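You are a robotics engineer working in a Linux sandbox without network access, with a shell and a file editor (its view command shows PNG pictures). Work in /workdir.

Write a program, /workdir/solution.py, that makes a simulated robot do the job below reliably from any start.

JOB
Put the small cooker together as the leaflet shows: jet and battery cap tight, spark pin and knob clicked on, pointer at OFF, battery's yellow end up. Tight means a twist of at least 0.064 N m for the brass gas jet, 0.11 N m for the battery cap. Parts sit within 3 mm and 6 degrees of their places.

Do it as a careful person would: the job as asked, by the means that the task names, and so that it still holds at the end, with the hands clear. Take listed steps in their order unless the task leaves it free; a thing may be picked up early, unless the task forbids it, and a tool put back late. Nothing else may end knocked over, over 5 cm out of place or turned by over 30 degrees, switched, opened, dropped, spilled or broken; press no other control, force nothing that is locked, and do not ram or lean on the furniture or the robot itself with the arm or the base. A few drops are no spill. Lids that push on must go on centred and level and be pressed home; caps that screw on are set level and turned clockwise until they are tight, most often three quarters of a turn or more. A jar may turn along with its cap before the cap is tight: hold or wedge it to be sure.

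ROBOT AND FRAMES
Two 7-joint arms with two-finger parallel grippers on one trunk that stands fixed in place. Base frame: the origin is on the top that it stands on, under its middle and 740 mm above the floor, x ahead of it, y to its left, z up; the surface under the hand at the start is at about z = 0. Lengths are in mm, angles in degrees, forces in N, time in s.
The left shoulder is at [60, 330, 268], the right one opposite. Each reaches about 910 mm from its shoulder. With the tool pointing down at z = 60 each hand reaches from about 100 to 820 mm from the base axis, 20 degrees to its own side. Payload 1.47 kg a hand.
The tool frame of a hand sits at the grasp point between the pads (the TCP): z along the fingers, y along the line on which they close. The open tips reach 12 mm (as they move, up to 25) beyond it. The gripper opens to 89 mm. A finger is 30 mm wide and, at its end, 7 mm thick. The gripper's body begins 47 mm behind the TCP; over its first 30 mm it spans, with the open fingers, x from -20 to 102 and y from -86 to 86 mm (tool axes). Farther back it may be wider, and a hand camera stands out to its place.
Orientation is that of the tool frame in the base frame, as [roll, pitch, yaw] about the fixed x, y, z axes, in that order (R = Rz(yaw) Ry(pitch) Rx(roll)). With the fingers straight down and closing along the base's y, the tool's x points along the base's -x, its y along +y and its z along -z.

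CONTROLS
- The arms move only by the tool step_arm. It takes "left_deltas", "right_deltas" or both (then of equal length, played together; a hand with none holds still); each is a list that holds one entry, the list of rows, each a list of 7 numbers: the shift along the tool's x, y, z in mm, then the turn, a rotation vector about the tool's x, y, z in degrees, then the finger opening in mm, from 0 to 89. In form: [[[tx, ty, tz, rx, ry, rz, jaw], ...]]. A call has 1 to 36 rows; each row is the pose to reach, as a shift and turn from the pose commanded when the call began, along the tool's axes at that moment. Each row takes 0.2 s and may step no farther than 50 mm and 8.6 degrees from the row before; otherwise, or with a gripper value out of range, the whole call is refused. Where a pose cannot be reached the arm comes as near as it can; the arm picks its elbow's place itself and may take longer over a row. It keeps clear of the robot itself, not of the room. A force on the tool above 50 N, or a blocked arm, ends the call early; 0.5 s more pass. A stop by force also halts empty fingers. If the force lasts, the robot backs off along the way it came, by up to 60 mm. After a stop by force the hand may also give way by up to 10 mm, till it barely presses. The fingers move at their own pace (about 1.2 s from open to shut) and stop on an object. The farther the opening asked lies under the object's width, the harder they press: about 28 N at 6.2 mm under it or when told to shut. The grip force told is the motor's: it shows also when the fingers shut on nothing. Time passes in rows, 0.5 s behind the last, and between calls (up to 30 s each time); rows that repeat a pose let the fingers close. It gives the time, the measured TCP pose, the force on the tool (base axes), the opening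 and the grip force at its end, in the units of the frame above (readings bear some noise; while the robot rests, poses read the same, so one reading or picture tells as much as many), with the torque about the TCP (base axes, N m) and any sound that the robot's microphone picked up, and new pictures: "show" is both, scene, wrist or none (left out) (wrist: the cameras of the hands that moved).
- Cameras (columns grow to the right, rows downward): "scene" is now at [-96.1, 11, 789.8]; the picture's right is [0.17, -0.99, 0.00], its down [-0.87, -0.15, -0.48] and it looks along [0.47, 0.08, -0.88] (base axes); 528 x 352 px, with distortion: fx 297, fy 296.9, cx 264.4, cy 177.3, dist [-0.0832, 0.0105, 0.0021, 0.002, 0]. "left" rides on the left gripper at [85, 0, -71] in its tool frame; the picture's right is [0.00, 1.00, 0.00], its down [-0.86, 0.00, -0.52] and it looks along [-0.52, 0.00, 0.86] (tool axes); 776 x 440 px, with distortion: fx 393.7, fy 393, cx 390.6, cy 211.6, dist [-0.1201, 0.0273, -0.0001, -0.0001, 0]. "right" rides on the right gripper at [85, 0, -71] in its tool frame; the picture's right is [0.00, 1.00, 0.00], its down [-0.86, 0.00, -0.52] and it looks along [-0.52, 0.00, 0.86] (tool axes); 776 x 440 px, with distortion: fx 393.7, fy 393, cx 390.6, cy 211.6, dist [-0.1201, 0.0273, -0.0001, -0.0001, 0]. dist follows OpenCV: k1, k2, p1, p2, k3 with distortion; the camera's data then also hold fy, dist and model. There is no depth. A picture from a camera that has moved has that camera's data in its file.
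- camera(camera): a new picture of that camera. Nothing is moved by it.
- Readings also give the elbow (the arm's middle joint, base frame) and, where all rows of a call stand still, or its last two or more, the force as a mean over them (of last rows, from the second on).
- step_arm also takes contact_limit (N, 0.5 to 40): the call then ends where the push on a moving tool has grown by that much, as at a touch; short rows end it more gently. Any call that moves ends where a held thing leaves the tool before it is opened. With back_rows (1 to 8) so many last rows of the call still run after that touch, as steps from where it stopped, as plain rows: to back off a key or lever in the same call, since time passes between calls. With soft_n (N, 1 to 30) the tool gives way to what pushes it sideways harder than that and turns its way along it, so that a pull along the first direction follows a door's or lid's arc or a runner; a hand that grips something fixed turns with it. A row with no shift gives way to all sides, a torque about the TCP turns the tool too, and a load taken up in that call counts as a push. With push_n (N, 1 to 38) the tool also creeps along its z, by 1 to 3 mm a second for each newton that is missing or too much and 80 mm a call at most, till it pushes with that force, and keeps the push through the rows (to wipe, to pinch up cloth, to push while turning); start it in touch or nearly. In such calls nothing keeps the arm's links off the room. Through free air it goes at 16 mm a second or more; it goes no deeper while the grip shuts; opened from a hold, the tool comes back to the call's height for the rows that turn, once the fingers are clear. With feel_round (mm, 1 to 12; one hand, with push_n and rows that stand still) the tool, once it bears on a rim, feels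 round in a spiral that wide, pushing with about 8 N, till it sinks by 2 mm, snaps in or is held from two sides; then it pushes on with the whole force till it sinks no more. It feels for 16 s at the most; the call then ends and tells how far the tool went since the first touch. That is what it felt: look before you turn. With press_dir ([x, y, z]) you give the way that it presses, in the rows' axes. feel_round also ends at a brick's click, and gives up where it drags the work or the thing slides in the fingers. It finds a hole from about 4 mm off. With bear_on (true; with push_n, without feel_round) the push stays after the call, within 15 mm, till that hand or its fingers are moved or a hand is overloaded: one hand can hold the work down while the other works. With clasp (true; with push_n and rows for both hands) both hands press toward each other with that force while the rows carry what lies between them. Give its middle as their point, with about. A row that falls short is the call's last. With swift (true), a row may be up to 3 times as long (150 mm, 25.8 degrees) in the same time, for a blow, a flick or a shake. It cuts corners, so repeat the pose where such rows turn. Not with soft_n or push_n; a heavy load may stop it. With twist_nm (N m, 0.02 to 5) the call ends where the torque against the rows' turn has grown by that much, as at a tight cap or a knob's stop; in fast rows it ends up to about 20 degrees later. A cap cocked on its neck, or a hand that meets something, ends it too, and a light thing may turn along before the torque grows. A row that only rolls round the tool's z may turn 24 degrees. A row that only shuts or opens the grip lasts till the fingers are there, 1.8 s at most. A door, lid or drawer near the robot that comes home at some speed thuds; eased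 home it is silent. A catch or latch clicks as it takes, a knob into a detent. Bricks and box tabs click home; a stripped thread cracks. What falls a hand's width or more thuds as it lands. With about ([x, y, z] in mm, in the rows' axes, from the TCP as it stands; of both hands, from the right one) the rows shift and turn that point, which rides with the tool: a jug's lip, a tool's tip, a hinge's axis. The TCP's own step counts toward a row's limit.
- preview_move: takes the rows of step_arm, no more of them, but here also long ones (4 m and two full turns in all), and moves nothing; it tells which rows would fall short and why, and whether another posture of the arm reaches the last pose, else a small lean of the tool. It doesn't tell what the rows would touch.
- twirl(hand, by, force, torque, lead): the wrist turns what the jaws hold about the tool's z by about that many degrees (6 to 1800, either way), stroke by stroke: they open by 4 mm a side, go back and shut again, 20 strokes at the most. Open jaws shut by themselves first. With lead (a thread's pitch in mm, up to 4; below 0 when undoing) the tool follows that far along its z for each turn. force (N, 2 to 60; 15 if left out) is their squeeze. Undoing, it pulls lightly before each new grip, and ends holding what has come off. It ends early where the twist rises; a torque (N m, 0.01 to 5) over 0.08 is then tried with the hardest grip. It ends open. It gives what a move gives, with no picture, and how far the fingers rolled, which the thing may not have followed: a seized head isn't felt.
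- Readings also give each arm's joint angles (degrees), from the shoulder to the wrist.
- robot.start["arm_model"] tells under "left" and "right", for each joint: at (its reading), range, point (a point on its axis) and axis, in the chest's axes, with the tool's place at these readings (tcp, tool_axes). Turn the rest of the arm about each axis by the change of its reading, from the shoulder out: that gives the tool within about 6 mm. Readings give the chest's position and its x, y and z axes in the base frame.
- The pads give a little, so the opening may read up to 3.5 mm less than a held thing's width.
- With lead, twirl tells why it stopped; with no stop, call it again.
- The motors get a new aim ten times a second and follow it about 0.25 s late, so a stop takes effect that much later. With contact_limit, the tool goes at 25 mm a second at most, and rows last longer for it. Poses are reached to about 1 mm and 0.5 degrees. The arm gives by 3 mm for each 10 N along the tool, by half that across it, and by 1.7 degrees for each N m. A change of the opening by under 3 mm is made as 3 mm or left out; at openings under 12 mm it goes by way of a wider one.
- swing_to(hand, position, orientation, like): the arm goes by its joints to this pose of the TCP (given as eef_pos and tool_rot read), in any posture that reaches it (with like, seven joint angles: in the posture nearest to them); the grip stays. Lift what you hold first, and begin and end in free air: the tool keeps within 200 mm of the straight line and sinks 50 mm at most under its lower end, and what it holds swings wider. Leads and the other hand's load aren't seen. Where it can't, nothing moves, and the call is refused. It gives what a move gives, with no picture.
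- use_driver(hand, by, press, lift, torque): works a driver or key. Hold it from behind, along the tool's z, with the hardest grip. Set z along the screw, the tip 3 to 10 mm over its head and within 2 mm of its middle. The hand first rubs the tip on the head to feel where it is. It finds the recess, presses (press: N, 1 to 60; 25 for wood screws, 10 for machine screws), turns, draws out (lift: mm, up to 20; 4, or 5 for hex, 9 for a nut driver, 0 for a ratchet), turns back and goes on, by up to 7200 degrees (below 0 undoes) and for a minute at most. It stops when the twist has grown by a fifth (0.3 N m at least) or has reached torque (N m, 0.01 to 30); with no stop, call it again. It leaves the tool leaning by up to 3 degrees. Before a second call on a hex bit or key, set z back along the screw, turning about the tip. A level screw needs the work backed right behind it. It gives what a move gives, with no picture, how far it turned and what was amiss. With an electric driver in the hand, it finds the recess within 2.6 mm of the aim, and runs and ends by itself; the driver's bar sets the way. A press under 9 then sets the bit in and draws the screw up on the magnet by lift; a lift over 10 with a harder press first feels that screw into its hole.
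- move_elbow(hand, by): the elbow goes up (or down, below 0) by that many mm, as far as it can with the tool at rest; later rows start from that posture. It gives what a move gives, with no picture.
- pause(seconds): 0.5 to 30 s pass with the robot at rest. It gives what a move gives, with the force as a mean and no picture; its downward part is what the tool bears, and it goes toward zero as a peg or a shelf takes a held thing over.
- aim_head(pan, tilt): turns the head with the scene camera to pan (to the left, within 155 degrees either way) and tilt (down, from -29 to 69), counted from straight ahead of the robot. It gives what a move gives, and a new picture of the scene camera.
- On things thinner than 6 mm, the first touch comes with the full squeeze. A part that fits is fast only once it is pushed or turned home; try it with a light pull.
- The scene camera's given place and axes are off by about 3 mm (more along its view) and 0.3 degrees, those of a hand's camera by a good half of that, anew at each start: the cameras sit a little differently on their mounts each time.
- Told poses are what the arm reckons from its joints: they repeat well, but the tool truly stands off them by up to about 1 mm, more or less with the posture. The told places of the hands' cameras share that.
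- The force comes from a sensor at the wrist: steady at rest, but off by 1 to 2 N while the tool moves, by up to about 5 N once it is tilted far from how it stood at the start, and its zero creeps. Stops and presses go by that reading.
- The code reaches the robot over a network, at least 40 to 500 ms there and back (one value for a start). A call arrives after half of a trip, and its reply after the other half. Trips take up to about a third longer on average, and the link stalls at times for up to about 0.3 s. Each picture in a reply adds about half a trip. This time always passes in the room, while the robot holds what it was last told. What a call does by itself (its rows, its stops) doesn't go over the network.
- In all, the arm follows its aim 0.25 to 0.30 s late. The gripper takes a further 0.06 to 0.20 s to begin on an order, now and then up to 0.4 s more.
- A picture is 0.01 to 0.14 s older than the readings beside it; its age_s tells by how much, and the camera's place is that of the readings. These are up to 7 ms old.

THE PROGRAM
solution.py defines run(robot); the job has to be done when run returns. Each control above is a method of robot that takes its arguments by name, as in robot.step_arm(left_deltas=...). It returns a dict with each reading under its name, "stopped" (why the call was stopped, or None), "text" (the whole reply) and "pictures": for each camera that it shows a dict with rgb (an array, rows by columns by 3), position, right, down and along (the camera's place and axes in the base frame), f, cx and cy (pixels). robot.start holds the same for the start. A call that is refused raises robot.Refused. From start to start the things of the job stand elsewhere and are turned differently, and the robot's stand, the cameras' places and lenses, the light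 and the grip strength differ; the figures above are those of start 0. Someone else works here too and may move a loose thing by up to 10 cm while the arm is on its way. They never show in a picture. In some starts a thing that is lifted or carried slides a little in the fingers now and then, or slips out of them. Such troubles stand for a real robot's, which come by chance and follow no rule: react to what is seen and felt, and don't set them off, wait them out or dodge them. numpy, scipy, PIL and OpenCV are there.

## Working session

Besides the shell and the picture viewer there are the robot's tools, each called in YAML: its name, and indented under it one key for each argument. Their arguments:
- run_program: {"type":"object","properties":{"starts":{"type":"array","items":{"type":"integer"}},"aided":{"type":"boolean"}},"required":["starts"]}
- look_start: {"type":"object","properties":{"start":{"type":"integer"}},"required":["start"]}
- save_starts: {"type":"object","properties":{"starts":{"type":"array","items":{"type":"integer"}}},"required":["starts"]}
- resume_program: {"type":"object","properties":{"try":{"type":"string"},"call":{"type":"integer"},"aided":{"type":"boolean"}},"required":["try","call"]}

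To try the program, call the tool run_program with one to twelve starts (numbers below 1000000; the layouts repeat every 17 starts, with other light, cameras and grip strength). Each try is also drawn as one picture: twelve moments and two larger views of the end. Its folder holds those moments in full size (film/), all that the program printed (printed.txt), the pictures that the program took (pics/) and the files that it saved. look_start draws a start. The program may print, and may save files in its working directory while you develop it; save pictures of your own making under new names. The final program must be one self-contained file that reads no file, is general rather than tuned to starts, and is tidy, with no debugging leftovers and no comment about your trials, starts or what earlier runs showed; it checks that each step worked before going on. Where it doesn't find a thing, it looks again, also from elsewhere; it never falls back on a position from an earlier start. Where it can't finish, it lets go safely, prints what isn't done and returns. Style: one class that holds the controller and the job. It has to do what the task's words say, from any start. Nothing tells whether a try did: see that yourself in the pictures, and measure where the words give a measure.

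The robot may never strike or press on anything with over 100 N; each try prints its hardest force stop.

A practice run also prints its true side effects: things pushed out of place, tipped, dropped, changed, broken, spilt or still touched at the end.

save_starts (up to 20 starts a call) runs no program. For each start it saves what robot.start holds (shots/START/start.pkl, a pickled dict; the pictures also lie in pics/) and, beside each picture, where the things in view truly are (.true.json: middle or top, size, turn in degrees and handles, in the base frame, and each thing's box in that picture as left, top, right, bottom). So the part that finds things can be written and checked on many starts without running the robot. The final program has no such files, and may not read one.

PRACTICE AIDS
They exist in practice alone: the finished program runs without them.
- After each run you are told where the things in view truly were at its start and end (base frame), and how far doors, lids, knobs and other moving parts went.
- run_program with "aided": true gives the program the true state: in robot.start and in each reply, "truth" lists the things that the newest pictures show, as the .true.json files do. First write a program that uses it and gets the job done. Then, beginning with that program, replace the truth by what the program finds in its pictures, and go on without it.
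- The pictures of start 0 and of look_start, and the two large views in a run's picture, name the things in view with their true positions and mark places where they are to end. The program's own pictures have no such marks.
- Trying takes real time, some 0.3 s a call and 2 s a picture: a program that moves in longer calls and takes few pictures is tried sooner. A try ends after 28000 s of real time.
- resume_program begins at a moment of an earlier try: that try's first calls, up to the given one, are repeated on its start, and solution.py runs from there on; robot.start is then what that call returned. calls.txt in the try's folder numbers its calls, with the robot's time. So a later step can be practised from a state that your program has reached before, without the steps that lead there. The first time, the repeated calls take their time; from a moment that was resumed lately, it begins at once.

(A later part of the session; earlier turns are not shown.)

```bash
cd /workdir/dev; ./lg 52 3416 collar 60 all; echo; ./lg 52 271 collar 25; echo; ./lg 52 305 collar 25
```

```text
STEP collar call 265 real 547
 plan collar m 0.8 to [183.9 22.5 70. ] left [-7. 0. 24.3] lean 0 cost 728 0.8s
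 #266 t526 r swing [360.1 -542.4 300.3] yaw45 F [0.7 0.1 -0.1] Tz0.00 w88.8 [-37 -22 2 126 1 75 99] 
 #267 t528 l swing [513.4 153.2 265.2] yaw125 tilt1 F [0.1 -0.1 0.7] Tz0.00 w88.8 [15 2 7 108 -2 70 -33] 
 #268 t530 l swing [245.7 -248.1 165.2] yaw115 F [0.1 0. 0.2] Tz0.00 w88.8 [69 30 4 87 -2 63 9] 
 #269 t532 l [244.6 -248.2 164.2] yaw115 F [-0.3 -0.1 0.5] Tz0.00 w60.0 
 #270 look
 see collar 0.93 True [241. -242.2 4. ] yaw-169.7 err [0. 0.8 -0. ] tt 0 [270]
 #271 t534 l [243.6 -248.9 84.2] yaw115 F [-0.2 -0.1 0.6] Tz0.01 w60.0 
 #272 look
 see collar 0.93 True [241.1 -242.2 3.9] yaw-169.8 err [0.1 0.8 -0.1] tt 0 [270, 272]
 #273 t538 l [243.6 -248.7 33.8] yaw115 F [0.3 0. 1.1] Tz-0.01 w60.0 {cl6} STOP 
 grip collar False
 #274 t539 l [243.6 -248.7 33.9] yaw115 F [0. -0.2 1.4] Tz0.00 w60.0 
 #275 t540 l [243.2 -248.6 53.2] yaw115 F [-0.1 -0.1 0.5] Tz-0.01 w60.0 
 #276 t542 l [243.6 -248.4 189.5] yaw115 F [0. -0.5 0.5] Tz-0.01 w60.0 
 plan collar m 2.3 to [183.9 22.5 70. ] None 0.3s
 plan collar m 2.3 to [280. -280. 4.] None 0.3s
 #277 t545 l swing [454.5 88.9 287.5] yaw-167 tilt2 F [-0.1 -0.1 0.3] Tz0.00 w60.0 [34 -3 -2 111 -2 72 46] 
 #278 t546 l swing [359.3 380.2 299.8] yaw-90 F [-0.1 -0.9 0.4] Tz0.00 w60.0 [-9 -35 0 136 0 78 81] 
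 #279 t548 r swing [358.9 -303.3 239.6] yaw45 F [0.6 0.3 0. ] Tz0.00 w88.8 [7 -34 -2 146 -1 69 141] 
 #280 t551 r swing [527.2 -240.1 343. ] yaw104 tilt63 F [0.2 0.3 0.1] Tz-0.05 w88.8 [-14 -31 20 147 -78 7 140] 
 #281 t553 r swing [247.8 -254.9 166.5] yaw-150 F [0.6 0.2 -0.2] Tz0.00 w88.8 [-37 -29 43 148 -157 -56 139] 
 #282 t554 r [247.7 -253.9 86.5] yaw-150 F [0.6 0.2 -0.4] Tz0.00 w1.2 
 #283 t555 r [249.1 -255.1 86.3] yaw-150 F [0.6 0.2 -0.2] Tz0.00 w0.0 
 #284 t560 r [248.5 -255.1 37.4] yaw-150 F [0.9 0.1 0.6] Tz0.00 w0.0 {cl3} STOP 
 #285 t562 r [261.2 -276.3 37.2] yaw-150 F [-0.4 1.3 4.7] Tz0.00 w0.0 {'push_n': 3} 
 #286 t563 r [260.8 -276.9 56.5] yaw-150 F [0.1 0. -0.2] Tz-0.01 w0.0 
 #287 t565 r [261.4 -276.8 189.3] yaw-150 F [1.1 -0.2 -0.3] Tz-0.01 w0.0 
 #288 t568 r swing [534.1 -278.8 381.9] yaw108 tilt68 F [0.3 -0.1 -0.3] Tz0.00 w0.0 [-24 -35 23 146 -75 2 122] 
 #289 t570 r swing [358.5 -303.3 239.8] yaw63 F [1. 0.3 0.3] Tz-0.01 w0.0 [5 -35 0 146 0 69 122] 
 #290 t571 r swing [299.8 -380.3 300.2] yaw45 F [0.7 0.2 -0.4] Tz0.00 w0.0 [-11 -47 0 143 0 84 123] 
 #291 t573 l swing [253.4 465.2 309.1] yaw-25 tilt31 F [0.2 -0.2 0.7] Tz-0.01 w60.0 [-31 -31 13 133 -15 100 134] 
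 #292 t575 l [253.4 465.2 309.1] yaw-25 tilt31 F [-0.2 -0.1 0.4] Tz-0.01 w88.8 
 #293 look
 #294 t577 l swing [433.3 464.9 309.8] yaw-25 tilt31 F [-0.6 -0.4 0.6] Tz-0.04 w88.8 [-52 6 46 98 -20 104 149] 
 #295 t578 l [433.3 464.9 309.6] yaw-25 tilt31 F [-0.4 -0.2 0.6] Tz-0.02 w88.8 
 #296 look
 #297 t585 l swing [432.7 205.8 309.5] yaw25 tilt31 F [-0.4 -0.3 0.4] Tz-0.02 w88.8 [48 6 -42 99 19 104 -150] 
 #298 t586 l [432.7 205.8 309.5] yaw25 tilt31 F [-0.1 -0.4 0.2] Tz-0.03 w88.8 
 #299 look
 #300 t588 l swing [263.1 206.1 309.5] yaw25 tilt31 F [-0.4 -0.2 0.8] Tz-0.01 w88.8 [26 -30 -12 132 15 101 -138] 
 #301 t589 l [263.1 206.1 309.4] yaw25 tilt31 F [-0.8 0.1 0.5] Tz0.03 w88.8 
 #302 look
 #303 t590 l swing [360.6 379.9 300.1] yaw45 F [-0.4 0. 0.7] Tz0.01 w88.8 [-9 -34 -1 136 0 79 -144] 
 #304 t592 r swing [261.7 -363.7 315.1] yaw25 tilt31 F [0.4 -0.2 0. ] Tz-0.03 w0.0 [-11 -30 12 130 -8 108 152] 
 #305 t594 r [261.8 -363.3 315.3] yaw25 tilt31 F [0.9 0. -0.1] Tz-0.03 w88.8 
 #306 look
 #307 t596 r swing [432. -363.4 315.2] yaw25 tilt31 F [0.7 0.3 -0.4] Tz0.00 w88.8 [-20 4 23 98 -13 108 159] 
 #308 t597 r [431.6 -363.4 315.3] yaw25 tilt31 F [0.6 0.2 -0.3] Tz0.00 w88.8 
 #309 look
 #310 t604 r swing [432.4 -103.6 315.1] yaw-25 tilt31 F [0.6 0.2 -0.1] Tz0.03 w88.8 [50 11 -35 93 26 103 -141] 
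 #311 t605 r [432.5 -103.6 315.1] yaw-25 tilt31 F [0.9 0.1 -0.1] Tz0.03 w88.8 
 #312 look
 #313 t607 r swing [262.2 -104.1 315.2] yaw-25 tilt31 F [0.9 0. -0.2] Tz0.03 w88.8 [39 -23 -9 126 22 94 -126] 
 #314 t608 r [262.7 -103.8 315. ] yaw-25 tilt31 F [0.9 -0.1 -0.3] Tz0.02 w88.8 
 #315 look
 see tray 0.84 True [319.3 277. -0.5] yaw86.0 [293, 296, 299, 302, 306, 309, 312, 315]
 see other tray 0.72 True [350.1 -336.8 0.7] yaw89.0 [293, 296, 299, 302, 306, 309, 312, 315]
 look_at [253.6 -263.8 3.9] {'collar': [0.35]}

STEP collar call 249 real 574
 plan collar m 0.8 to [183.5 21. 69.8] left [-7. 0. 24.3] lean 0 cost 732 0.9s
 see collar 0.94 True [242.6 -242.5 4. ] yaw-169.7 err [1.6 0.5 -0. ] tt 0 [254]
 see collar 0.94 True [242.6 -242.4 4. ] yaw-169.8 err [1.6 0.6 0. ] tt 0 [254, 256]
 grip collar False
 plan collar m 2.3 to [183.5 21. 69.8] None 0.4s
 plan collar m 2.3 to [280. -280. 4.] None 0.3s
 see tray 0.80 True [319.2 276.8 -0.2] yaw86.1 [275, 278, 281, 284, 288, 291, 294, 297]
 see other tray 0.66 True [350.2 -338.9 -2. ] yaw89.3 [275, 278, 281, 284, 288, 291, 294, 297]
 look_at [255.1 -264.1 4. ] {'collar': [0.35]}
 see collar 0.89 True [253.3 -261.2 3.1] err [0.3 -0.2 -0.9] tt 0 [300, 303]
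 plan collar m 0.3 to [183.5 21. 69.8] right [7.4 0. 24.7] lean 12 cost 398 1.8s
 see collar 0.93 True [253. -261. 3.9] yaw-169.8 err [0. 0. -0.1] tt 0 [306]
 see collar 0.94 True [253.1 -261.2 3.7] yaw-169.8 err [0.1 -0.2 -0.3] tt 0 [306, 308]
 see collar 0.88 True [253.1 -261.3 3.8] yaw-169.8 err [0.1 -0.3 -0.2] tt 0 [306, 308, 310]
 grip collar True
 held collar [7.7 0.1 24.2] was [7.6 0. 24.2] lean [0. -0. -0.] err [-0.3 0.4 1. ] tt 0
 held collar [7.7 0.1 24.2] was [7.7 0.1 24.2] lean [0. -0. -0.] err [0.1 0.3 0.2] tt 0
 enter collar True foot 70.7 calls 4
 home collar True 0.87 [0.1 -0.7 0. -0. -0. 0. ] err [0. 0. 0.] tt 0

STEP collar call 236 real 510
 plan collar m 0.8 to [183.3 21.9 70. ] None 0.5s
 plan collar m 0.8 to [280. -280. 4.] None 0.4s
 look_at [240.9 -243.3 4.3] {'collar': [0.35]}
 see collar 0.86 True [240.6 -242.9 3.5] err [-0.4 0.1 -0.5] tt 0 [239, 242]
 plan collar m 0.3 to [183.3 21.9 70. ] left [-7. 0. 24.3] lean 0 cost 830 0.8s
 see collar 0.92 True [240.9 -242. 3.9] yaw-169.9 err [-0.1 1. -0.1] tt 0 [247]
 see collar 0.33 False [240.9 -241.9 3.9] yaw-169.9 err [-84.1 47.1 -0.1] tt 0 [247, 249]
 see collar 0.88 True [321.5 -285.8 3.4] err [-3.5 3.2 -0.6] tt 0 [249]
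 grip collar False
 plan collar m 0.3 to [183.3 21.9 70. ] right [-0. 0. 24.3] lean 0 cost 165 1.3s
 see collar 0.93 True [327. -290.1 3.9] yaw-169.9 err [-1. -0.1 -0.1] tt 0 [257]
 see collar 0.94 True [327.1 -290.1 3.8] yaw-169.9 err [-0.9 -0.1 -0.2] tt 0 [257, 259]
 see collar 0.87 True [327. -290.1 3.8] yaw-169.9 err [-1. -0.1 -0.2] tt 0 [257, 259, 261]
 grip collar True
 held collar [-0.3 0. 24.3] was [-0.2 0. 24.3] lean [-0. 0. 0.] err [-0.7 0. 0.3] tt 0
 held collar [-0.3 0. 24.2] was [-0.3 0. 24.3] lean [-0. -0. 0.] err [-0.7 0.1 0.1] tt 0
 enter collar True foot 69.9 calls 1
 home collar True 0.90 [0.5 -0.5 0. 0. 0. -0. ] err [-0.9 0. 0.1] tt 0
```

```bash
cd /workdir/runs/051_start3421; ls; sed -n 190,222p calls.txt | cut -c1-220; cd /workdir/dev; ./lg 52 3421 "drip ring" 60 all
```

```text
calls.txt
film
film.png
pics
printed.txt
solution.py
190 416.5 s camera
191 419.7 s swing_to
192 422.8 s swing_to
193 424.3 s step_arm
194 424.6 s camera
195 426.9 s step_arm
196 427.1 s camera
197 429.8 s step_arm
198 430.0 s camera
199 432.1 s step_arm
200 433.7 s step_arm
201 436.0 s step_arm
202 438.6 s swing_to
203 439.7 s step_arm
204 439.9 s camera
205 443.6 s step_arm
206 443.8 s camera
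207 446.3 s step_arm
208 451.7 s step_arm
209 453.2 s step_arm
210 454.5 s step_arm
211 456.1 s step_arm
212 457.8 s step_arm
213 458.0 s camera
214 460.8 s swing_to
215 462.4 s swing_to
216 464.1 s step_arm
217 464.3 s camera
218 466.1 s step_arm
219 466.3 s camera
220 469.9 s step_arm
221 470.1 s camera
222 472.3 s step_arm
STEP drip ring call 193 real 461
 plan drip ring m 0.8 to [321.8 122.9 70.1] right [-0. 67.5 29.6] lean 0 cost 33 0.6s
 #194 t431 l swing [301. 422.4 300.1] yaw-135 F [0. -0.2 -0.3] Tz-0.01 w88.9 [-21 -44 0 142 0 83 24] 
 #195 t433 r swing [388.6 -273.9 169. ] yaw-18 F [0.1 0.6 0. ] Tz0.00 w88.9 [10 -22 0 149 0 53 -153] 
 #196 t435 r [388.5 -274.1 169.1] yaw-18 F [0. 0.1 -0.3] Tz-0.01 w50.2 
 #197 look
 see drip ring 0.73 True [408.3 -209.6 3.9] yaw-92.5 err [0.3 0.4 -0.1] tt 0 [197]
 #198 t437 r [388. -273.4 86.5] yaw-18 F [0.1 0.1 -0.2] Tz0.00 w14.1 
 #199 look
 see drip ring 0.68 True [408.3 -209.5 4.1] yaw-92.6 err [0.3 0.5 0.1] tt 0 [197, 199]
 #200 t440 r [387.8 -273.9 33.9] yaw-18 F [-0.1 0.1 -0.1] Tz0.00 w14.1 {cl6} 
 #201 look
 see drip ring 0.66 True [408.4 -209.5 4.1] yaw-92.6 err [0.4 0.5 0.1] tt 0 [197, 199, 201]
 #202 t443 r [387.8 -273.9 34. ] yaw-18 F [0.1 0.4 -0.1] Tz0.01 w5.7 
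 grip drip ring True
 #203 t444 r [387.8 -273.9 49.9] yaw-18 F [0.2 0.2 -0.8] Tz-0.01 w5.7 {cl10} 
 #204 t446 r [387.4 -273.6 169.4] yaw-18 F [0.3 0.2 -0.8] Tz-0.01 w5.7 
 #205 t448 r swing [335. 57.9 169.9] yaw12 F [0. 0.3 -0.9] Tz0.00 w4.9 [48 5 7 121 -1 54 -137] 
 #206 t449 r [336.2 57.3 170.1] yaw12 F [0.3 0.3 -0.8] Tz-0.01 w4.9 
 #207 look
 held drip ring [0.2 67.4 32. ] was [-0.2 67.5 29.8] lean [1.4 -0. 0.1] err [0.7 1.3 2.1] tt 2
 see body 0.74 True [322.5 123.8 0. ] yaw-92.6 err [-0.5 0.4 0. ] yaw0.4 tt 0 [207]
 seat drip ring [320.9 123.5 70. ] body-based [322.5 123.8 70. ] true [323. 123.4 70. ]
 #208 t452 r [336.4 56.9 131.7] yaw12 tilt1 F [0.6 0.2 -1. ] Tz0.00 w4.9 {cl8} 
 #209 look
 held drip ring [0.3 67.4 32. ] was [0.2 67.4 32. ] lean [0. 0. 0.] err [0.6 1.3 1.2] tt 0
 see body 0.77 True [322.4 123.8 0. ] yaw-92.6 err [-0.6 0.4 0. ] yaw0.4 tt 0 [207, 209]
 seat drip ring [321.4 123.4 70. ] body-based [322.4 123.8 70. ] true [323. 123.4 70. ]
 #210 t455 r [336.4 56.6 111. ] yaw12 tilt1 F [0.3 0.2 -0.7] Tz0.00 w4.9 {cl8} 
 #211 t458 r [336.9 57.2 100.3] yaw12 tilt1 F [0.4 0.6 0. ] Tz0.00 w4.9 {cl2.5} STOP 
 enter drip ring True foot 69.8 calls 1
 #212 t459 r [336.9 57.2 100.2] yaw12 tilt1 F [0.1 0.4 0. ] Tz0.00 w14.1 
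 #213 t461 r [336.8 56.7 120.3] yaw12 tilt1 F [0.2 0.6 -0.3] Tz0.00 w14.1 
 #214 t462 r [337.6 54.7 190.1] yaw12 tilt1 F [0.3 0.5 0. ] Tz-0.01 w14.1 
 #215 t465 r [337.6 54.8 189.8] yaw12 tilt1 F [0.4 0.3 -0.3] Tz-0.01 w88.9 
 #216 look
 home drip ring True 0.70 [0.2 -0.2 0. 0. 0. -0. ] err [0.1 0.6 0. ] tt 0
```

```bash
cd /workdir; cat > solution.py <<'E'
def run(robot):
    print({k: v for k, v in robot.start.items() if k.startswith('right_') or k == 't'})
    for cam in ('scene', 'right'):
        o = robot.camera(camera=cam)
        for t in o.get('truth') or []:
            if t['name'] in ('drip ring', 'small cooker body', 'round pot stand'): print(cam, {k: t[k] for k in ('name', 'centre', 'foot_top_z', 'tilt', 'yaw')})
E
wc -l runs/051_start3421/calls.txt; tail -32 runs/051_start3421/calls.txt | tr '\n' ';'
```

```text
414 runs/051_start3421/calls.txt
383 796.4 s step_arm;384 797.9 s step_arm;385 799.9 s step_arm;386 800.0 s camera;387 802.1 s swing_to;388 803.5 s swing_to;389 805.2 s step_arm;390 805.4 s camera;391 807.4 s step_arm;392 807.6 s camera;393 809.9 s step_arm;394 810.1 s camera;395 812.3 s step_arm;396 813.9 s step_arm;397 816.0 s step_arm;398 817.9 s swing_to;399 819.0 s step_arm;400 819.2 s camera;401 821.8 s step_arm;402 822.0 s camera;403 824.5 s step_arm;404 828.1 s step_arm;405 829.0 s step_arm;406 830.5 s step_arm;407 832.2 s step_arm;408 833.5 s step_arm;409 834.9 s step_arm;410 837.0 s step_arm;411 837.2 s camera;412 838.5 s step_arm;413 840.5 s swing_to;414 841.4 s step_arm;
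```

resume_program:
  try: "051_start3421"
  call: 213
  aided: true

```text
start 3421: the program ran to its end; ended at 459 s after 2 calls; force stops 0; side effects: none; picture: runs/053_start3421/film.png
truly, at the start (base frame, mm): small cooker body middle [320.0, 66.0, 45.0], turned -93.0 degrees; burner cup middle [83.0, 458.0, 21.0], turned -104.0 degrees; drip ring middle [408.0, -210.0, 10.0], turned -90.0 degrees; brass flame ring middle [255.0, 412.0, 14.0], turned 26.0 degrees; burner crown middle [253.0, 308.0, 13.0], turned -90.0 degrees; round pot stand middle [398.0, 390.0, 29.0], turned -90.0 degrees; knob collar middle [289.0, -166.0, 9.0], turned -113.0 degrees; ignition battery middle [453.0, -325.0, 29.0], turned -90.0 degrees; brass gas jet middle [313.0, -325.0, 14.0], turned 90.0 degrees; spark pin middle [383.0, -325.0, 26.0], turned 90.0 degrees; flame knob middle [268.0, -250.0, 18.0], turned -40.0 degrees; leaflet middle [621.0, 118.0, 133.0], turned -91.0 degrees; fittings tray middle [353.0, -240.0, 9.0], turned -90.0 degrees; burner tray middle [353.0, 390.0, 7.0], turned -90.0 degrees
truly, at the end (base frame, mm): small cooker body middle [320.0, 66.0, 45.0], turned -93.0 degrees; burner cup middle [322.0, 123.0, 71.0], turned -164.0 degrees; drip ring middle [408.0, -210.0, 10.0], turned -90.0 degrees; brass flame ring middle [255.0, 412.0, 14.0], turned 26.0 degrees; burner crown middle [253.0, 308.0, 13.0], turned -90.0 degrees; round pot stand middle [398.0, 390.0, 29.0], turned -90.0 degrees; knob collar middle [289.0, -166.0, 9.0], turned -113.0 degrees; ignition battery middle [453.0, -325.0, 29.0], turned -90.0 degrees; brass gas jet middle [322.0, 123.0, 66.0], turned 88.0 degrees; spark pin middle [360.0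, 122.0, 72.0], turned -162.0 degrees; flame knob middle [268.0, -250.0, 18.0], turned -40.0 degrees; battery cap middle [248.0, -325.0, 17.0], turned 90.0 degrees; leaflet middle [621.0, 118.0, 133.0], turned -91.0 degrees; burner tray middle [353.0, 390.0, 7.0], turned -90.0 degrees; fittings tray middle [353.0, -240.0, 9.0], turned -90.0 degrees
{'t': 458.0, 'right_eef_pos': [299.5, -380.3, 300.0], 'right_tool_rot': [179.9, 0.0, 135.1], 'right_force': [0.1, 0.4, 0.0], 'right_ft_torque': [-0.08, 0.01, -0.01], 'right_width': 88.9, 'right_grip_force': 0.1, 'right_joint angles': [-9.2, -47.4, -1.8, 143.3, -1.3, 84.1, -145.4], 'right_elbow': [-117.9, -303.1, 504.9]}
scene {'name': 'small cooker body', 'centre': [320.0, 66.0, 45.0], 'foot_top_z': [0.0, 90.0], 'tilt': 0, 'yaw': -93.0}
scene {'name': 'drip ring', 'centre': [408.0, -210.0, 10.0], 'foot_top_z': [4.0, 16.0], 'tilt': 0, 'yaw': -90.0}
scene {'name': 'round pot stand', 'centre': [398.0, 390.0, 29.0], 'foot_top_z': [4.0, 54.0], 'tilt': 0, 'yaw': -90.0}
right {'name': 'small cooker body', 'centre': [320.0, 66.0, 45.0], 'foot_top_z': [0.0, 90.0], 'tilt': 0, 'yaw': -93.0}
right {'name': 'drip ring', 'centre': [408.0, -210.0, 10.0], 'foot_top_z': [4.0, 16.0], 'tilt': 0, 'yaw': -90.0}
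right {'name': 'round pot stand', 'centre': [398.0, 390.0, 29.0], 'foot_top_z': [4.0, 54.0], 'tilt': 0, 'yaw': -90.0}
```

```bash
cd /workdir; sed -n 213,270p runs/051_start3421/calls.txt | sed 's/ s step_arm//; s/ s swing_to/ sw/; s/ s camera/ CAM/' | tr '\n' ';'; ls runs/051_start3421/pics | tr '\n' ' '
```

```text
213 458.0 CAM;214 460.8 sw;215 462.4 sw;216 464.1;217 464.3 CAM;218 466.1;219 466.3 CAM;220 469.9;221 470.1 CAM;222 472.3;223 473.8;224 475.7;225 478.4 sw;226 480.3;227 480.5 CAM;228 483.3;229 483.5 CAM;230 486.1;231 488.9;232 490.4;233 491.7;234 493.3;235 495.6;236 495.8 CAM;237 499.0 sw;238 500.4 sw;239 502.1;240 502.3 CAM;241 504.1;242 504.3 CAM;243 507.7;244 507.9 CAM;245 510.0;246 511.5;247 513.5;248 516.3 sw;249 518.2;250 518.4 CAM;251 521.2;252 521.4 CAM;253 523.7;254 526.6;255 528.2;256 529.5;257 530.8;258 532.4;259 532.5 CAM;260 536.5 sw;261 538.2;262 538.4 CAM;263 540.6;264 540.8 CAM;265 544.3;266 544.5 CAM;267 547.3;268 548.8;269 550.9;270 553.3 sw;000_left.json 000_left.png 000_right.json 000_right.png 000_scene.json 000_scene.png 006_left.json 006_left.png 009_left.json 009_left.png 014_left.json 014_left.png 018_left.json 018_left.png 024_right.json 024_right.png 027_right.json 027_right.png 032_right.json 032_right.png 036_right.json 036_right.png 041_right.json 041_right.png 045_right.json 045_right.png 049_right.json 049_right.png 052_right.json 052_right.png 056_right.json 056_right.png 060_right.json 060_right.png 063_right.json 063_right.png 069_left.json 069_left.png 073_left.json 073_left.png 076_left.json 076_left.png 080_left.json 080_left.png 083_left.json 083_left.png 087_left.json 087_left.png 090_left.json 090_left.png 096_right.json 096_right.png 100_right.json 100_right.png 103_right.json 103_right.png 107_right.json 107_right.png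 111_right.json 111_right.png 114_right.json 114_right.png 116_right.json 116_right.png 123_right.json 123_right.png 125_right.json 125_right.png 193_right.json 193_right.png 196_right.json 196_right.png 198_right.json 198_right.png 201_right.json 201_right.png 207_right.json 207_right.png 209_right.json 209_right.png 224_right.json 224_right.png 229_left.json 229_left.png 231_left.json 231_left.png 233_left.json 233_left.png 239_left.json 239_left.png 241_left.json 241_left.png 249_left.json 249_left.png 253_right.json 253_right.png 255_right.json 255_right.png 258_right.json 258_right.png 264_right.json 264_right.png 266_right.json 266_right.png 274_right.json 274_right.png 278_left.json 278_left.png 280_left.json 280_left.png 282_left.json 282_left.png 288_left.json 288_left.png 290_left.json 290_left.png 298_left.json 298_left.png 301_left.json 301_left.png 303_left.json 303_left.png 305_left.json 305_left.png 312_left.json 312_left.png 314_left.json 314_left.png 321_left.json 321_left.png 325_right.json 325_right.png 327_right.json 327_right.png 330_right.json 330_right.png 336_right.json 336_right.png 338_right.json 338_right.png 348_right.json 348_right.png 352_right.json 352_right.png 354_right.json 354_right.png 356_right.json 356_right.png 362_right.json 362_right.png 364_right.json 364_right.png 378_right.json 378_right.png 381_right.json 381_right.png 383_right.json 383_right.png 385_right.json 385_right.png 391_right.json 391_right.png 394_right.json 394_right.png 401_right.json 401_right.png 404_right.json 404_right.png 406_right.json 406_right.png 408_right.json 408_right.png 415_right.json 415_right.png 417_right.json 417_right.png 432_right.json 432_right.png 436_left.json 436_left.png 438_left.json 438_left.png 440_left.json 440_left.png 446_left.json 446_left.png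 448_left.json 448_left.png 458_left.json 458_left.png 
```

resume_program:
  try: "051_start3421"
  call: 386
  aided: true

```text
start 3421: the program ran to its end; ended at 801 s after 2 calls; force stops 0; side effects: none; picture: runs/054_start3421/film.png
truly, at the start (base frame, mm): small cooker body middle [320.0, 66.0, 45.0], turned -93.0 degrees; burner cup middle [83.0, 458.0, 21.0], turned -104.0 degrees; drip ring middle [408.0, -210.0, 10.0], turned -90.0 degrees; brass flame ring middle [255.0, 412.0, 14.0], turned 26.0 degrees; burner crown middle [253.0, 308.0, 13.0], turned -90.0 degrees; round pot stand middle [398.0, 390.0, 29.0], turned -90.0 degrees; knob collar middle [289.0, -166.0, 9.0], turned -113.0 degrees; ignition battery middle [453.0, -325.0, 29.0], turned -90.0 degrees; brass gas jet middle [313.0, -325.0, 14.0], turned 90.0 degrees; spark pin middle [383.0, -325.0, 26.0], turned 90.0 degrees; flame knob middle [268.0, -250.0, 18.0], turned -40.0 degrees; leaflet middle [621.0, 118.0, 133.0], turned -91.0 degrees; fittings tray middle [353.0, -240.0, 9.0], turned -90.0 degrees; burner tray middle [353.0, 390.0, 7.0], turned -90.0 degrees
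truly, at the end (base frame, mm): small cooker body middle [320.0, 66.0, 45.0], turned -93.0 degrees; burner cup middle [322.0, 123.0, 71.0], turned -164.0 degrees; drip ring middle [323.0, 124.0, 78.0], turned -61.0 degrees; brass flame ring middle [323.0, 123.0, 94.0], turned -33.0 degrees; burner crown middle [322.0, 123.0, 105.0], turned -90.0 degrees; round pot stand middle [398.0, 390.0, 29.0], turned -90.0 degrees; knob collar middle [264.0, -15.0, 75.0], turned -83.0 degrees; brass gas jet middle [322.0, 123.0, 66.0], turned 88.0 degrees; spark pin middle [360.0, 122.0, 72.0], turned -162.0 degrees; flame knob middle [264.0, -14.0, 93.0], turned -92.0 degrees; battery cap middle [371.0, -19.0, 83.0], turned -165.0 degrees; fittings tray middle [353.0, -240.0, 9.0], turned -90.0 degrees; leaflet middle [621.0, 118.0, 133.0], turned -91.0 degrees; burner tray middle [353.0, 390.0, 7.0], turned -90.0 degrees
{'t': 800.0, 'right_eef_pos': [371.0, -18.5, 190.6], 'right_tool_rot': [180.0, 0.2, -29.9], 'right_force': [-0.6, 0.7, 0.1], 'right_ft_torque': [-0.11, -0.1, -0.01], 'right_width': 88.5, 'right_grip_force': 0.1, 'right_joint angles': [28.7, -3.2, 16.1, 126.9, 1.3, 56.3, 73.9], 'right_elbow': [83.1, -301.1, 562.9]}
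scene {'name': 'small cooker body', 'centre': [320.0, 66.0, 45.0], 'foot_top_z': [0.0, 90.0], 'tilt': 0, 'yaw': -93.0}
scene {'name': 'drip ring', 'centre': [323.0, 124.0, 78.0], 'foot_top_z': [70.0, 87.0], 'tilt': 2, 'yaw': -61.0}
scene {'name': 'round pot stand', 'centre': [398.0, 390.0, 29.0], 'foot_top_z': [4.0, 54.0], 'tilt': 0, 'yaw': -90.0}
right {'name': 'small cooker body', 'centre': [320.0, 66.0, 45.0], 'foot_top_z': [0.0, 90.0], 'tilt': 0, 'yaw': -93.0}
right {'name': 'drip ring', 'centre': [323.0, 124.0, 78.0], 'foot_top_z': [70.0, 87.0], 'tilt': 2, 'yaw': -61.0}
right {'name': 'round pot stand', 'centre': [398.0, 390.0, 29.0], 'foot_top_z': [4.0, 54.0], 'tilt': 0, 'yaw': -90.0}
```

resume_program:
  try: "051_start3421"
  call: 231
  aided: true

```text
start 3421: the program ran to its end; ended at 490 s after 2 calls; force stops 0; side effects: gs drip is still touched; picture: runs/055_start3421/film.png
truly, at the start (base frame, mm): small cooker body middle [320.0, 66.0, 45.0], turned -93.0 degrees; burner cup middle [83.0, 458.0, 21.0], turned -104.0 degrees; drip ring middle [408.0, -210.0, 10.0], turned -90.0 degrees; brass flame ring middle [255.0, 412.0, 14.0], turned 26.0 degrees; burner crown middle [253.0, 308.0, 13.0], turned -90.0 degrees; round pot stand middle [398.0, 390.0, 29.0], turned -90.0 degrees; knob collar middle [289.0, -166.0, 9.0], turned -113.0 degrees; ignition battery middle [453.0, -325.0, 29.0], turned -90.0 degrees; brass gas jet middle [313.0, -325.0, 14.0], turned 90.0 degrees; spark pin middle [383.0, -325.0, 26.0], turned 90.0 degrees; flame knob middle [268.0, -250.0, 18.0], turned -40.0 degrees; leaflet middle [621.0, 118.0, 133.0], turned -91.0 degrees; fittings tray middle [353.0, -240.0, 9.0], turned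 -90.0 degrees; burner tray middle [353.0, 390.0, 7.0], turned -90.0 degrees
truly, at the end (base frame, mm): small cooker body middle [320.0, 66.0, 45.0], turned -93.0 degrees; burner cup middle [322.0, 123.0, 71.0], turned -164.0 degrees; drip ring middle [323.0, 124.0, 80.0], turned -60.0 degrees; brass flame ring middle [255.0, 412.0, 14.0], turned 26.0 degrees; burner crown middle [253.0, 308.0, 13.0], turned -90.0 degrees; round pot stand middle [398.0, 390.0, 29.0], turned -90.0 degrees; knob collar middle [289.0, -166.0, 9.0], turned -113.0 degrees; ignition battery middle [453.0, -325.0, 29.0], turned -90.0 degrees; brass gas jet middle [322.0, 123.0, 66.0], turned 88.0 degrees; spark pin middle [360.0, 122.0, 72.0], turned -162.0 degrees; flame knob middle [268.0, -250.0, 18.0], turned -40.0 degrees; battery cap middle [248.0, -325.0, 17.0], turned 90.0 degrees; leaflet middle [621.0, 118.0, 133.0], turned -91.0 degrees; burner tray middle [353.0, 390.0, 7.0], turned -90.0 degrees; fittings tray middle [353.0, -240.0, 9.0], turned -90.0 degrees
{'t': 488.9, 'right_eef_pos': [337.8, 58.1, 100.0], 'right_tool_rot': [179.3, -0.2, -167.9], 'right_force': [0.4, 0.5, 0.5], 'right_ft_torque': [-0.12, 0.09, 0.0], 'right_width': 5.7, 'right_grip_force': 27.8, 'right_joint angles': [44.2, 11.7, 10.2, 125.6, -2.1, 42.5, -136.4], 'right_elbow': [132.0, -247.1, 543.9]}
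scene {'name': 'small cooker body', 'centre': [320.0, 66.0, 45.0], 'foot_top_z': [0.0, 90.0], 'tilt': 0, 'yaw': -93.0}
scene {'name': 'drip ring', 'centre': [323.0, 124.0, 80.0], 'foot_top_z': [70.0, 90.0], 'tilt': 3, 'yaw': -60.0}
scene {'name': 'round pot stand', 'centre': [398.0, 390.0, 29.0], 'foot_top_z': [4.0, 54.0], 'tilt': 0, 'yaw': -90.0}
right {'name': 'small cooker body', 'centre': [320.0, 66.0, 45.0], 'foot_top_z': [0.0, 90.0], 'tilt': 0, 'yaw': -93.0}
right {'name': 'drip ring', 'centre': [323.0, 124.0, 80.0], 'foot_top_z': [70.0, 90.0], 'tilt': 3, 'yaw': -60.0}
right {'name': 'round pot stand', 'centre': [398.0, 390.0, 29.0], 'foot_top_z': [4.0, 54.0], 'tilt': 0, 'yaw': -90.0}
```

resume_program:
  try: "051_start3421"
  call: 236
  aided: true

```text
start 3421: the program ran to its end; ended at 496 s after 2 calls; force stops 0; side effects: none; picture: runs/056_start3421/film.png
truly, at the start (base frame, mm): small cooker body middle [320.0, 66.0, 45.0], turned -93.0 degrees; burner cup middle [83.0, 458.0, 21.0], turned -104.0 degrees; drip ring middle [408.0, -210.0, 10.0], turned -90.0 degrees; brass flame ring middle [255.0, 412.0, 14.0], turned 26.0 degrees; burner crown middle [253.0, 308.0, 13.0], turned -90.0 degrees; round pot stand middle [398.0, 390.0, 29.0], turned -90.0 degrees; knob collar middle [289.0, -166.0, 9.0], turned -113.0 degrees; ignition battery middle [453.0, -325.0, 29.0], turned -90.0 degrees; brass gas jet middle [313.0, -325.0, 14.0], turned 90.0 degrees; spark pin middle [383.0, -325.0, 26.0], turned 90.0 degrees; flame knob middle [268.0, -250.0, 18.0], turned -40.0 degrees; leaflet middle [621.0, 118.0, 133.0], turned -91.0 degrees; fittings tray middle [353.0, -240.0, 9.0], turned -90.0 degrees; burner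 tray middle [353.0, 390.0, 7.0], turned -90.0 degrees
truly, at the end (base frame, mm): small cooker body middle [320.0, 66.0, 45.0], turned -93.0 degrees; burner cup middle [322.0, 123.0, 71.0], turned -164.0 degrees; drip ring middle [323.0, 124.0, 78.0], turned -61.0 degrees; brass flame ring middle [255.0, 412.0, 14.0], turned 26.0 degrees; burner crown middle [253.0, 308.0, 13.0], turned -90.0 degrees; round pot stand middle [398.0, 390.0, 29.0], turned -90.0 degrees; knob collar middle [289.0, -166.0, 9.0], turned -113.0 degrees; ignition battery middle [453.0, -325.0, 29.0], turned -90.0 degrees; brass gas jet middle [322.0, 123.0, 66.0], turned 88.0 degrees; spark pin middle [360.0, 122.0, 72.0], turned -162.0 degrees; flame knob middle [268.0, -250.0, 18.0], turned -40.0 degrees; leaflet middle [621.0, 118.0, 133.0], turned -91.0 degrees; burner tray middle [353.0, 390.0, 7.0], turned -90.0 degrees; fittings tray middle [353.0, -240.0, 9.0], turned -90.0 degrees
{'t': 495.8, 'right_eef_pos': [337.8, 56.8, 189.5], 'right_tool_rot': [179.3, -0.2, -167.9], 'right_force': [0.2, 0.3, 0.0], 'right_ft_torque': [-0.05, 0.03, -0.01], 'right_width': 88.9, 'right_grip_force': 0.1, 'right_joint angles': [43.0, 3.4, 11.2, 119.7, 0.0, 56.7, -137.9], 'right_elbow': [103.1, -276.1, 556.9]}
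scene {'name': 'small cooker body', 'centre': [320.0, 66.0, 45.0], 'foot_top_z': [0.0, 90.0], 'tilt': 0, 'yaw': -93.0}
scene {'name': 'drip ring', 'centre': [323.0, 124.0, 78.0], 'foot_top_z': [70.0, 87.0], 'tilt': 2, 'yaw': -61.0}
scene {'name': 'round pot stand', 'centre': [398.0, 390.0, 29.0], 'foot_top_z': [4.0, 54.0], 'tilt': 0, 'yaw': -90.0}
right {'name': 'small cooker body', 'centre': [320.0, 66.0, 45.0], 'foot_top_z': [0.0, 90.0], 'tilt': 0, 'yaw': -93.0}
right {'name': 'drip ring', 'centre': [323.0, 124.0, 78.0], 'foot_top_z': [70.0, 87.0], 'tilt': 2, 'yaw': -61.0}
right {'name': 'round pot stand', 'centre': [398.0, 390.0, 29.0], 'foot_top_z': [4.0, 54.0], 'tilt': 0, 'yaw': -90.0}
```

```bash
cd /workdir/runs; grep -h "  home " */log.txt | awk '{n=$2" "$3; t=$NF; if ($0 ~ /truetilt/) c[n" tilt "t]++} END {for (k in c) print k, c[k]}' | sort; grep "home drip" */log.txt | grep -v "truetilt 0" | grep truetilt | cut -c1-170
```

```text
battery True tilt 0 73
battery cap tilt 0 84
burner cup tilt 0 81
collar True tilt 0 65
crown False tilt 0 2
crown False tilt 1 1
crown False tilt 27 1
crown True tilt 0 66
drip ring tilt 0 68
drip ring tilt 2 3
drip ring tilt 3 2
flame ring tilt 0 71
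flame ring tilt 7 1
jet True tilt 0 85
knob True tilt 0 65
pot stand tilt 0 64
pot stand tilt 5 1
pot stand tilt 6 2
spark pin tilt 0 70
038_start108/log.txt:  home drip ring True 0.38 [ 0.2  0.6  0.   0.  -0.   0. ] err [-2.1 -1.8  1. ] yaw0.0 truetilt 2
046_start129/log.txt:  home drip ring True 0.46 [ 0.7 -1.3  0.   0.   0.   0. ] err [-1.2  0.1  1.1] yaw0.0 truetilt 3
046_start133/log.txt:  home drip ring False 0.43 [ 0.  0.  0. -0. -0. -0.] err [-1.6  3.1  1. ] yaw0.0 truetilt 3
046_start139/log.txt:  home drip ring True 0.49 [ 0.5  0.4  0.   0.  -0.   0. ] err [2.1 0.3 0.9] yaw-0.0 truetilt 2
046_start148/log.txt:  home drip ring True 0.43 [ 0.1  0.9  0.   0.  -0.  -0. ] err [-0.5  1.9  1. ] yaw0.0 truetilt 2
```

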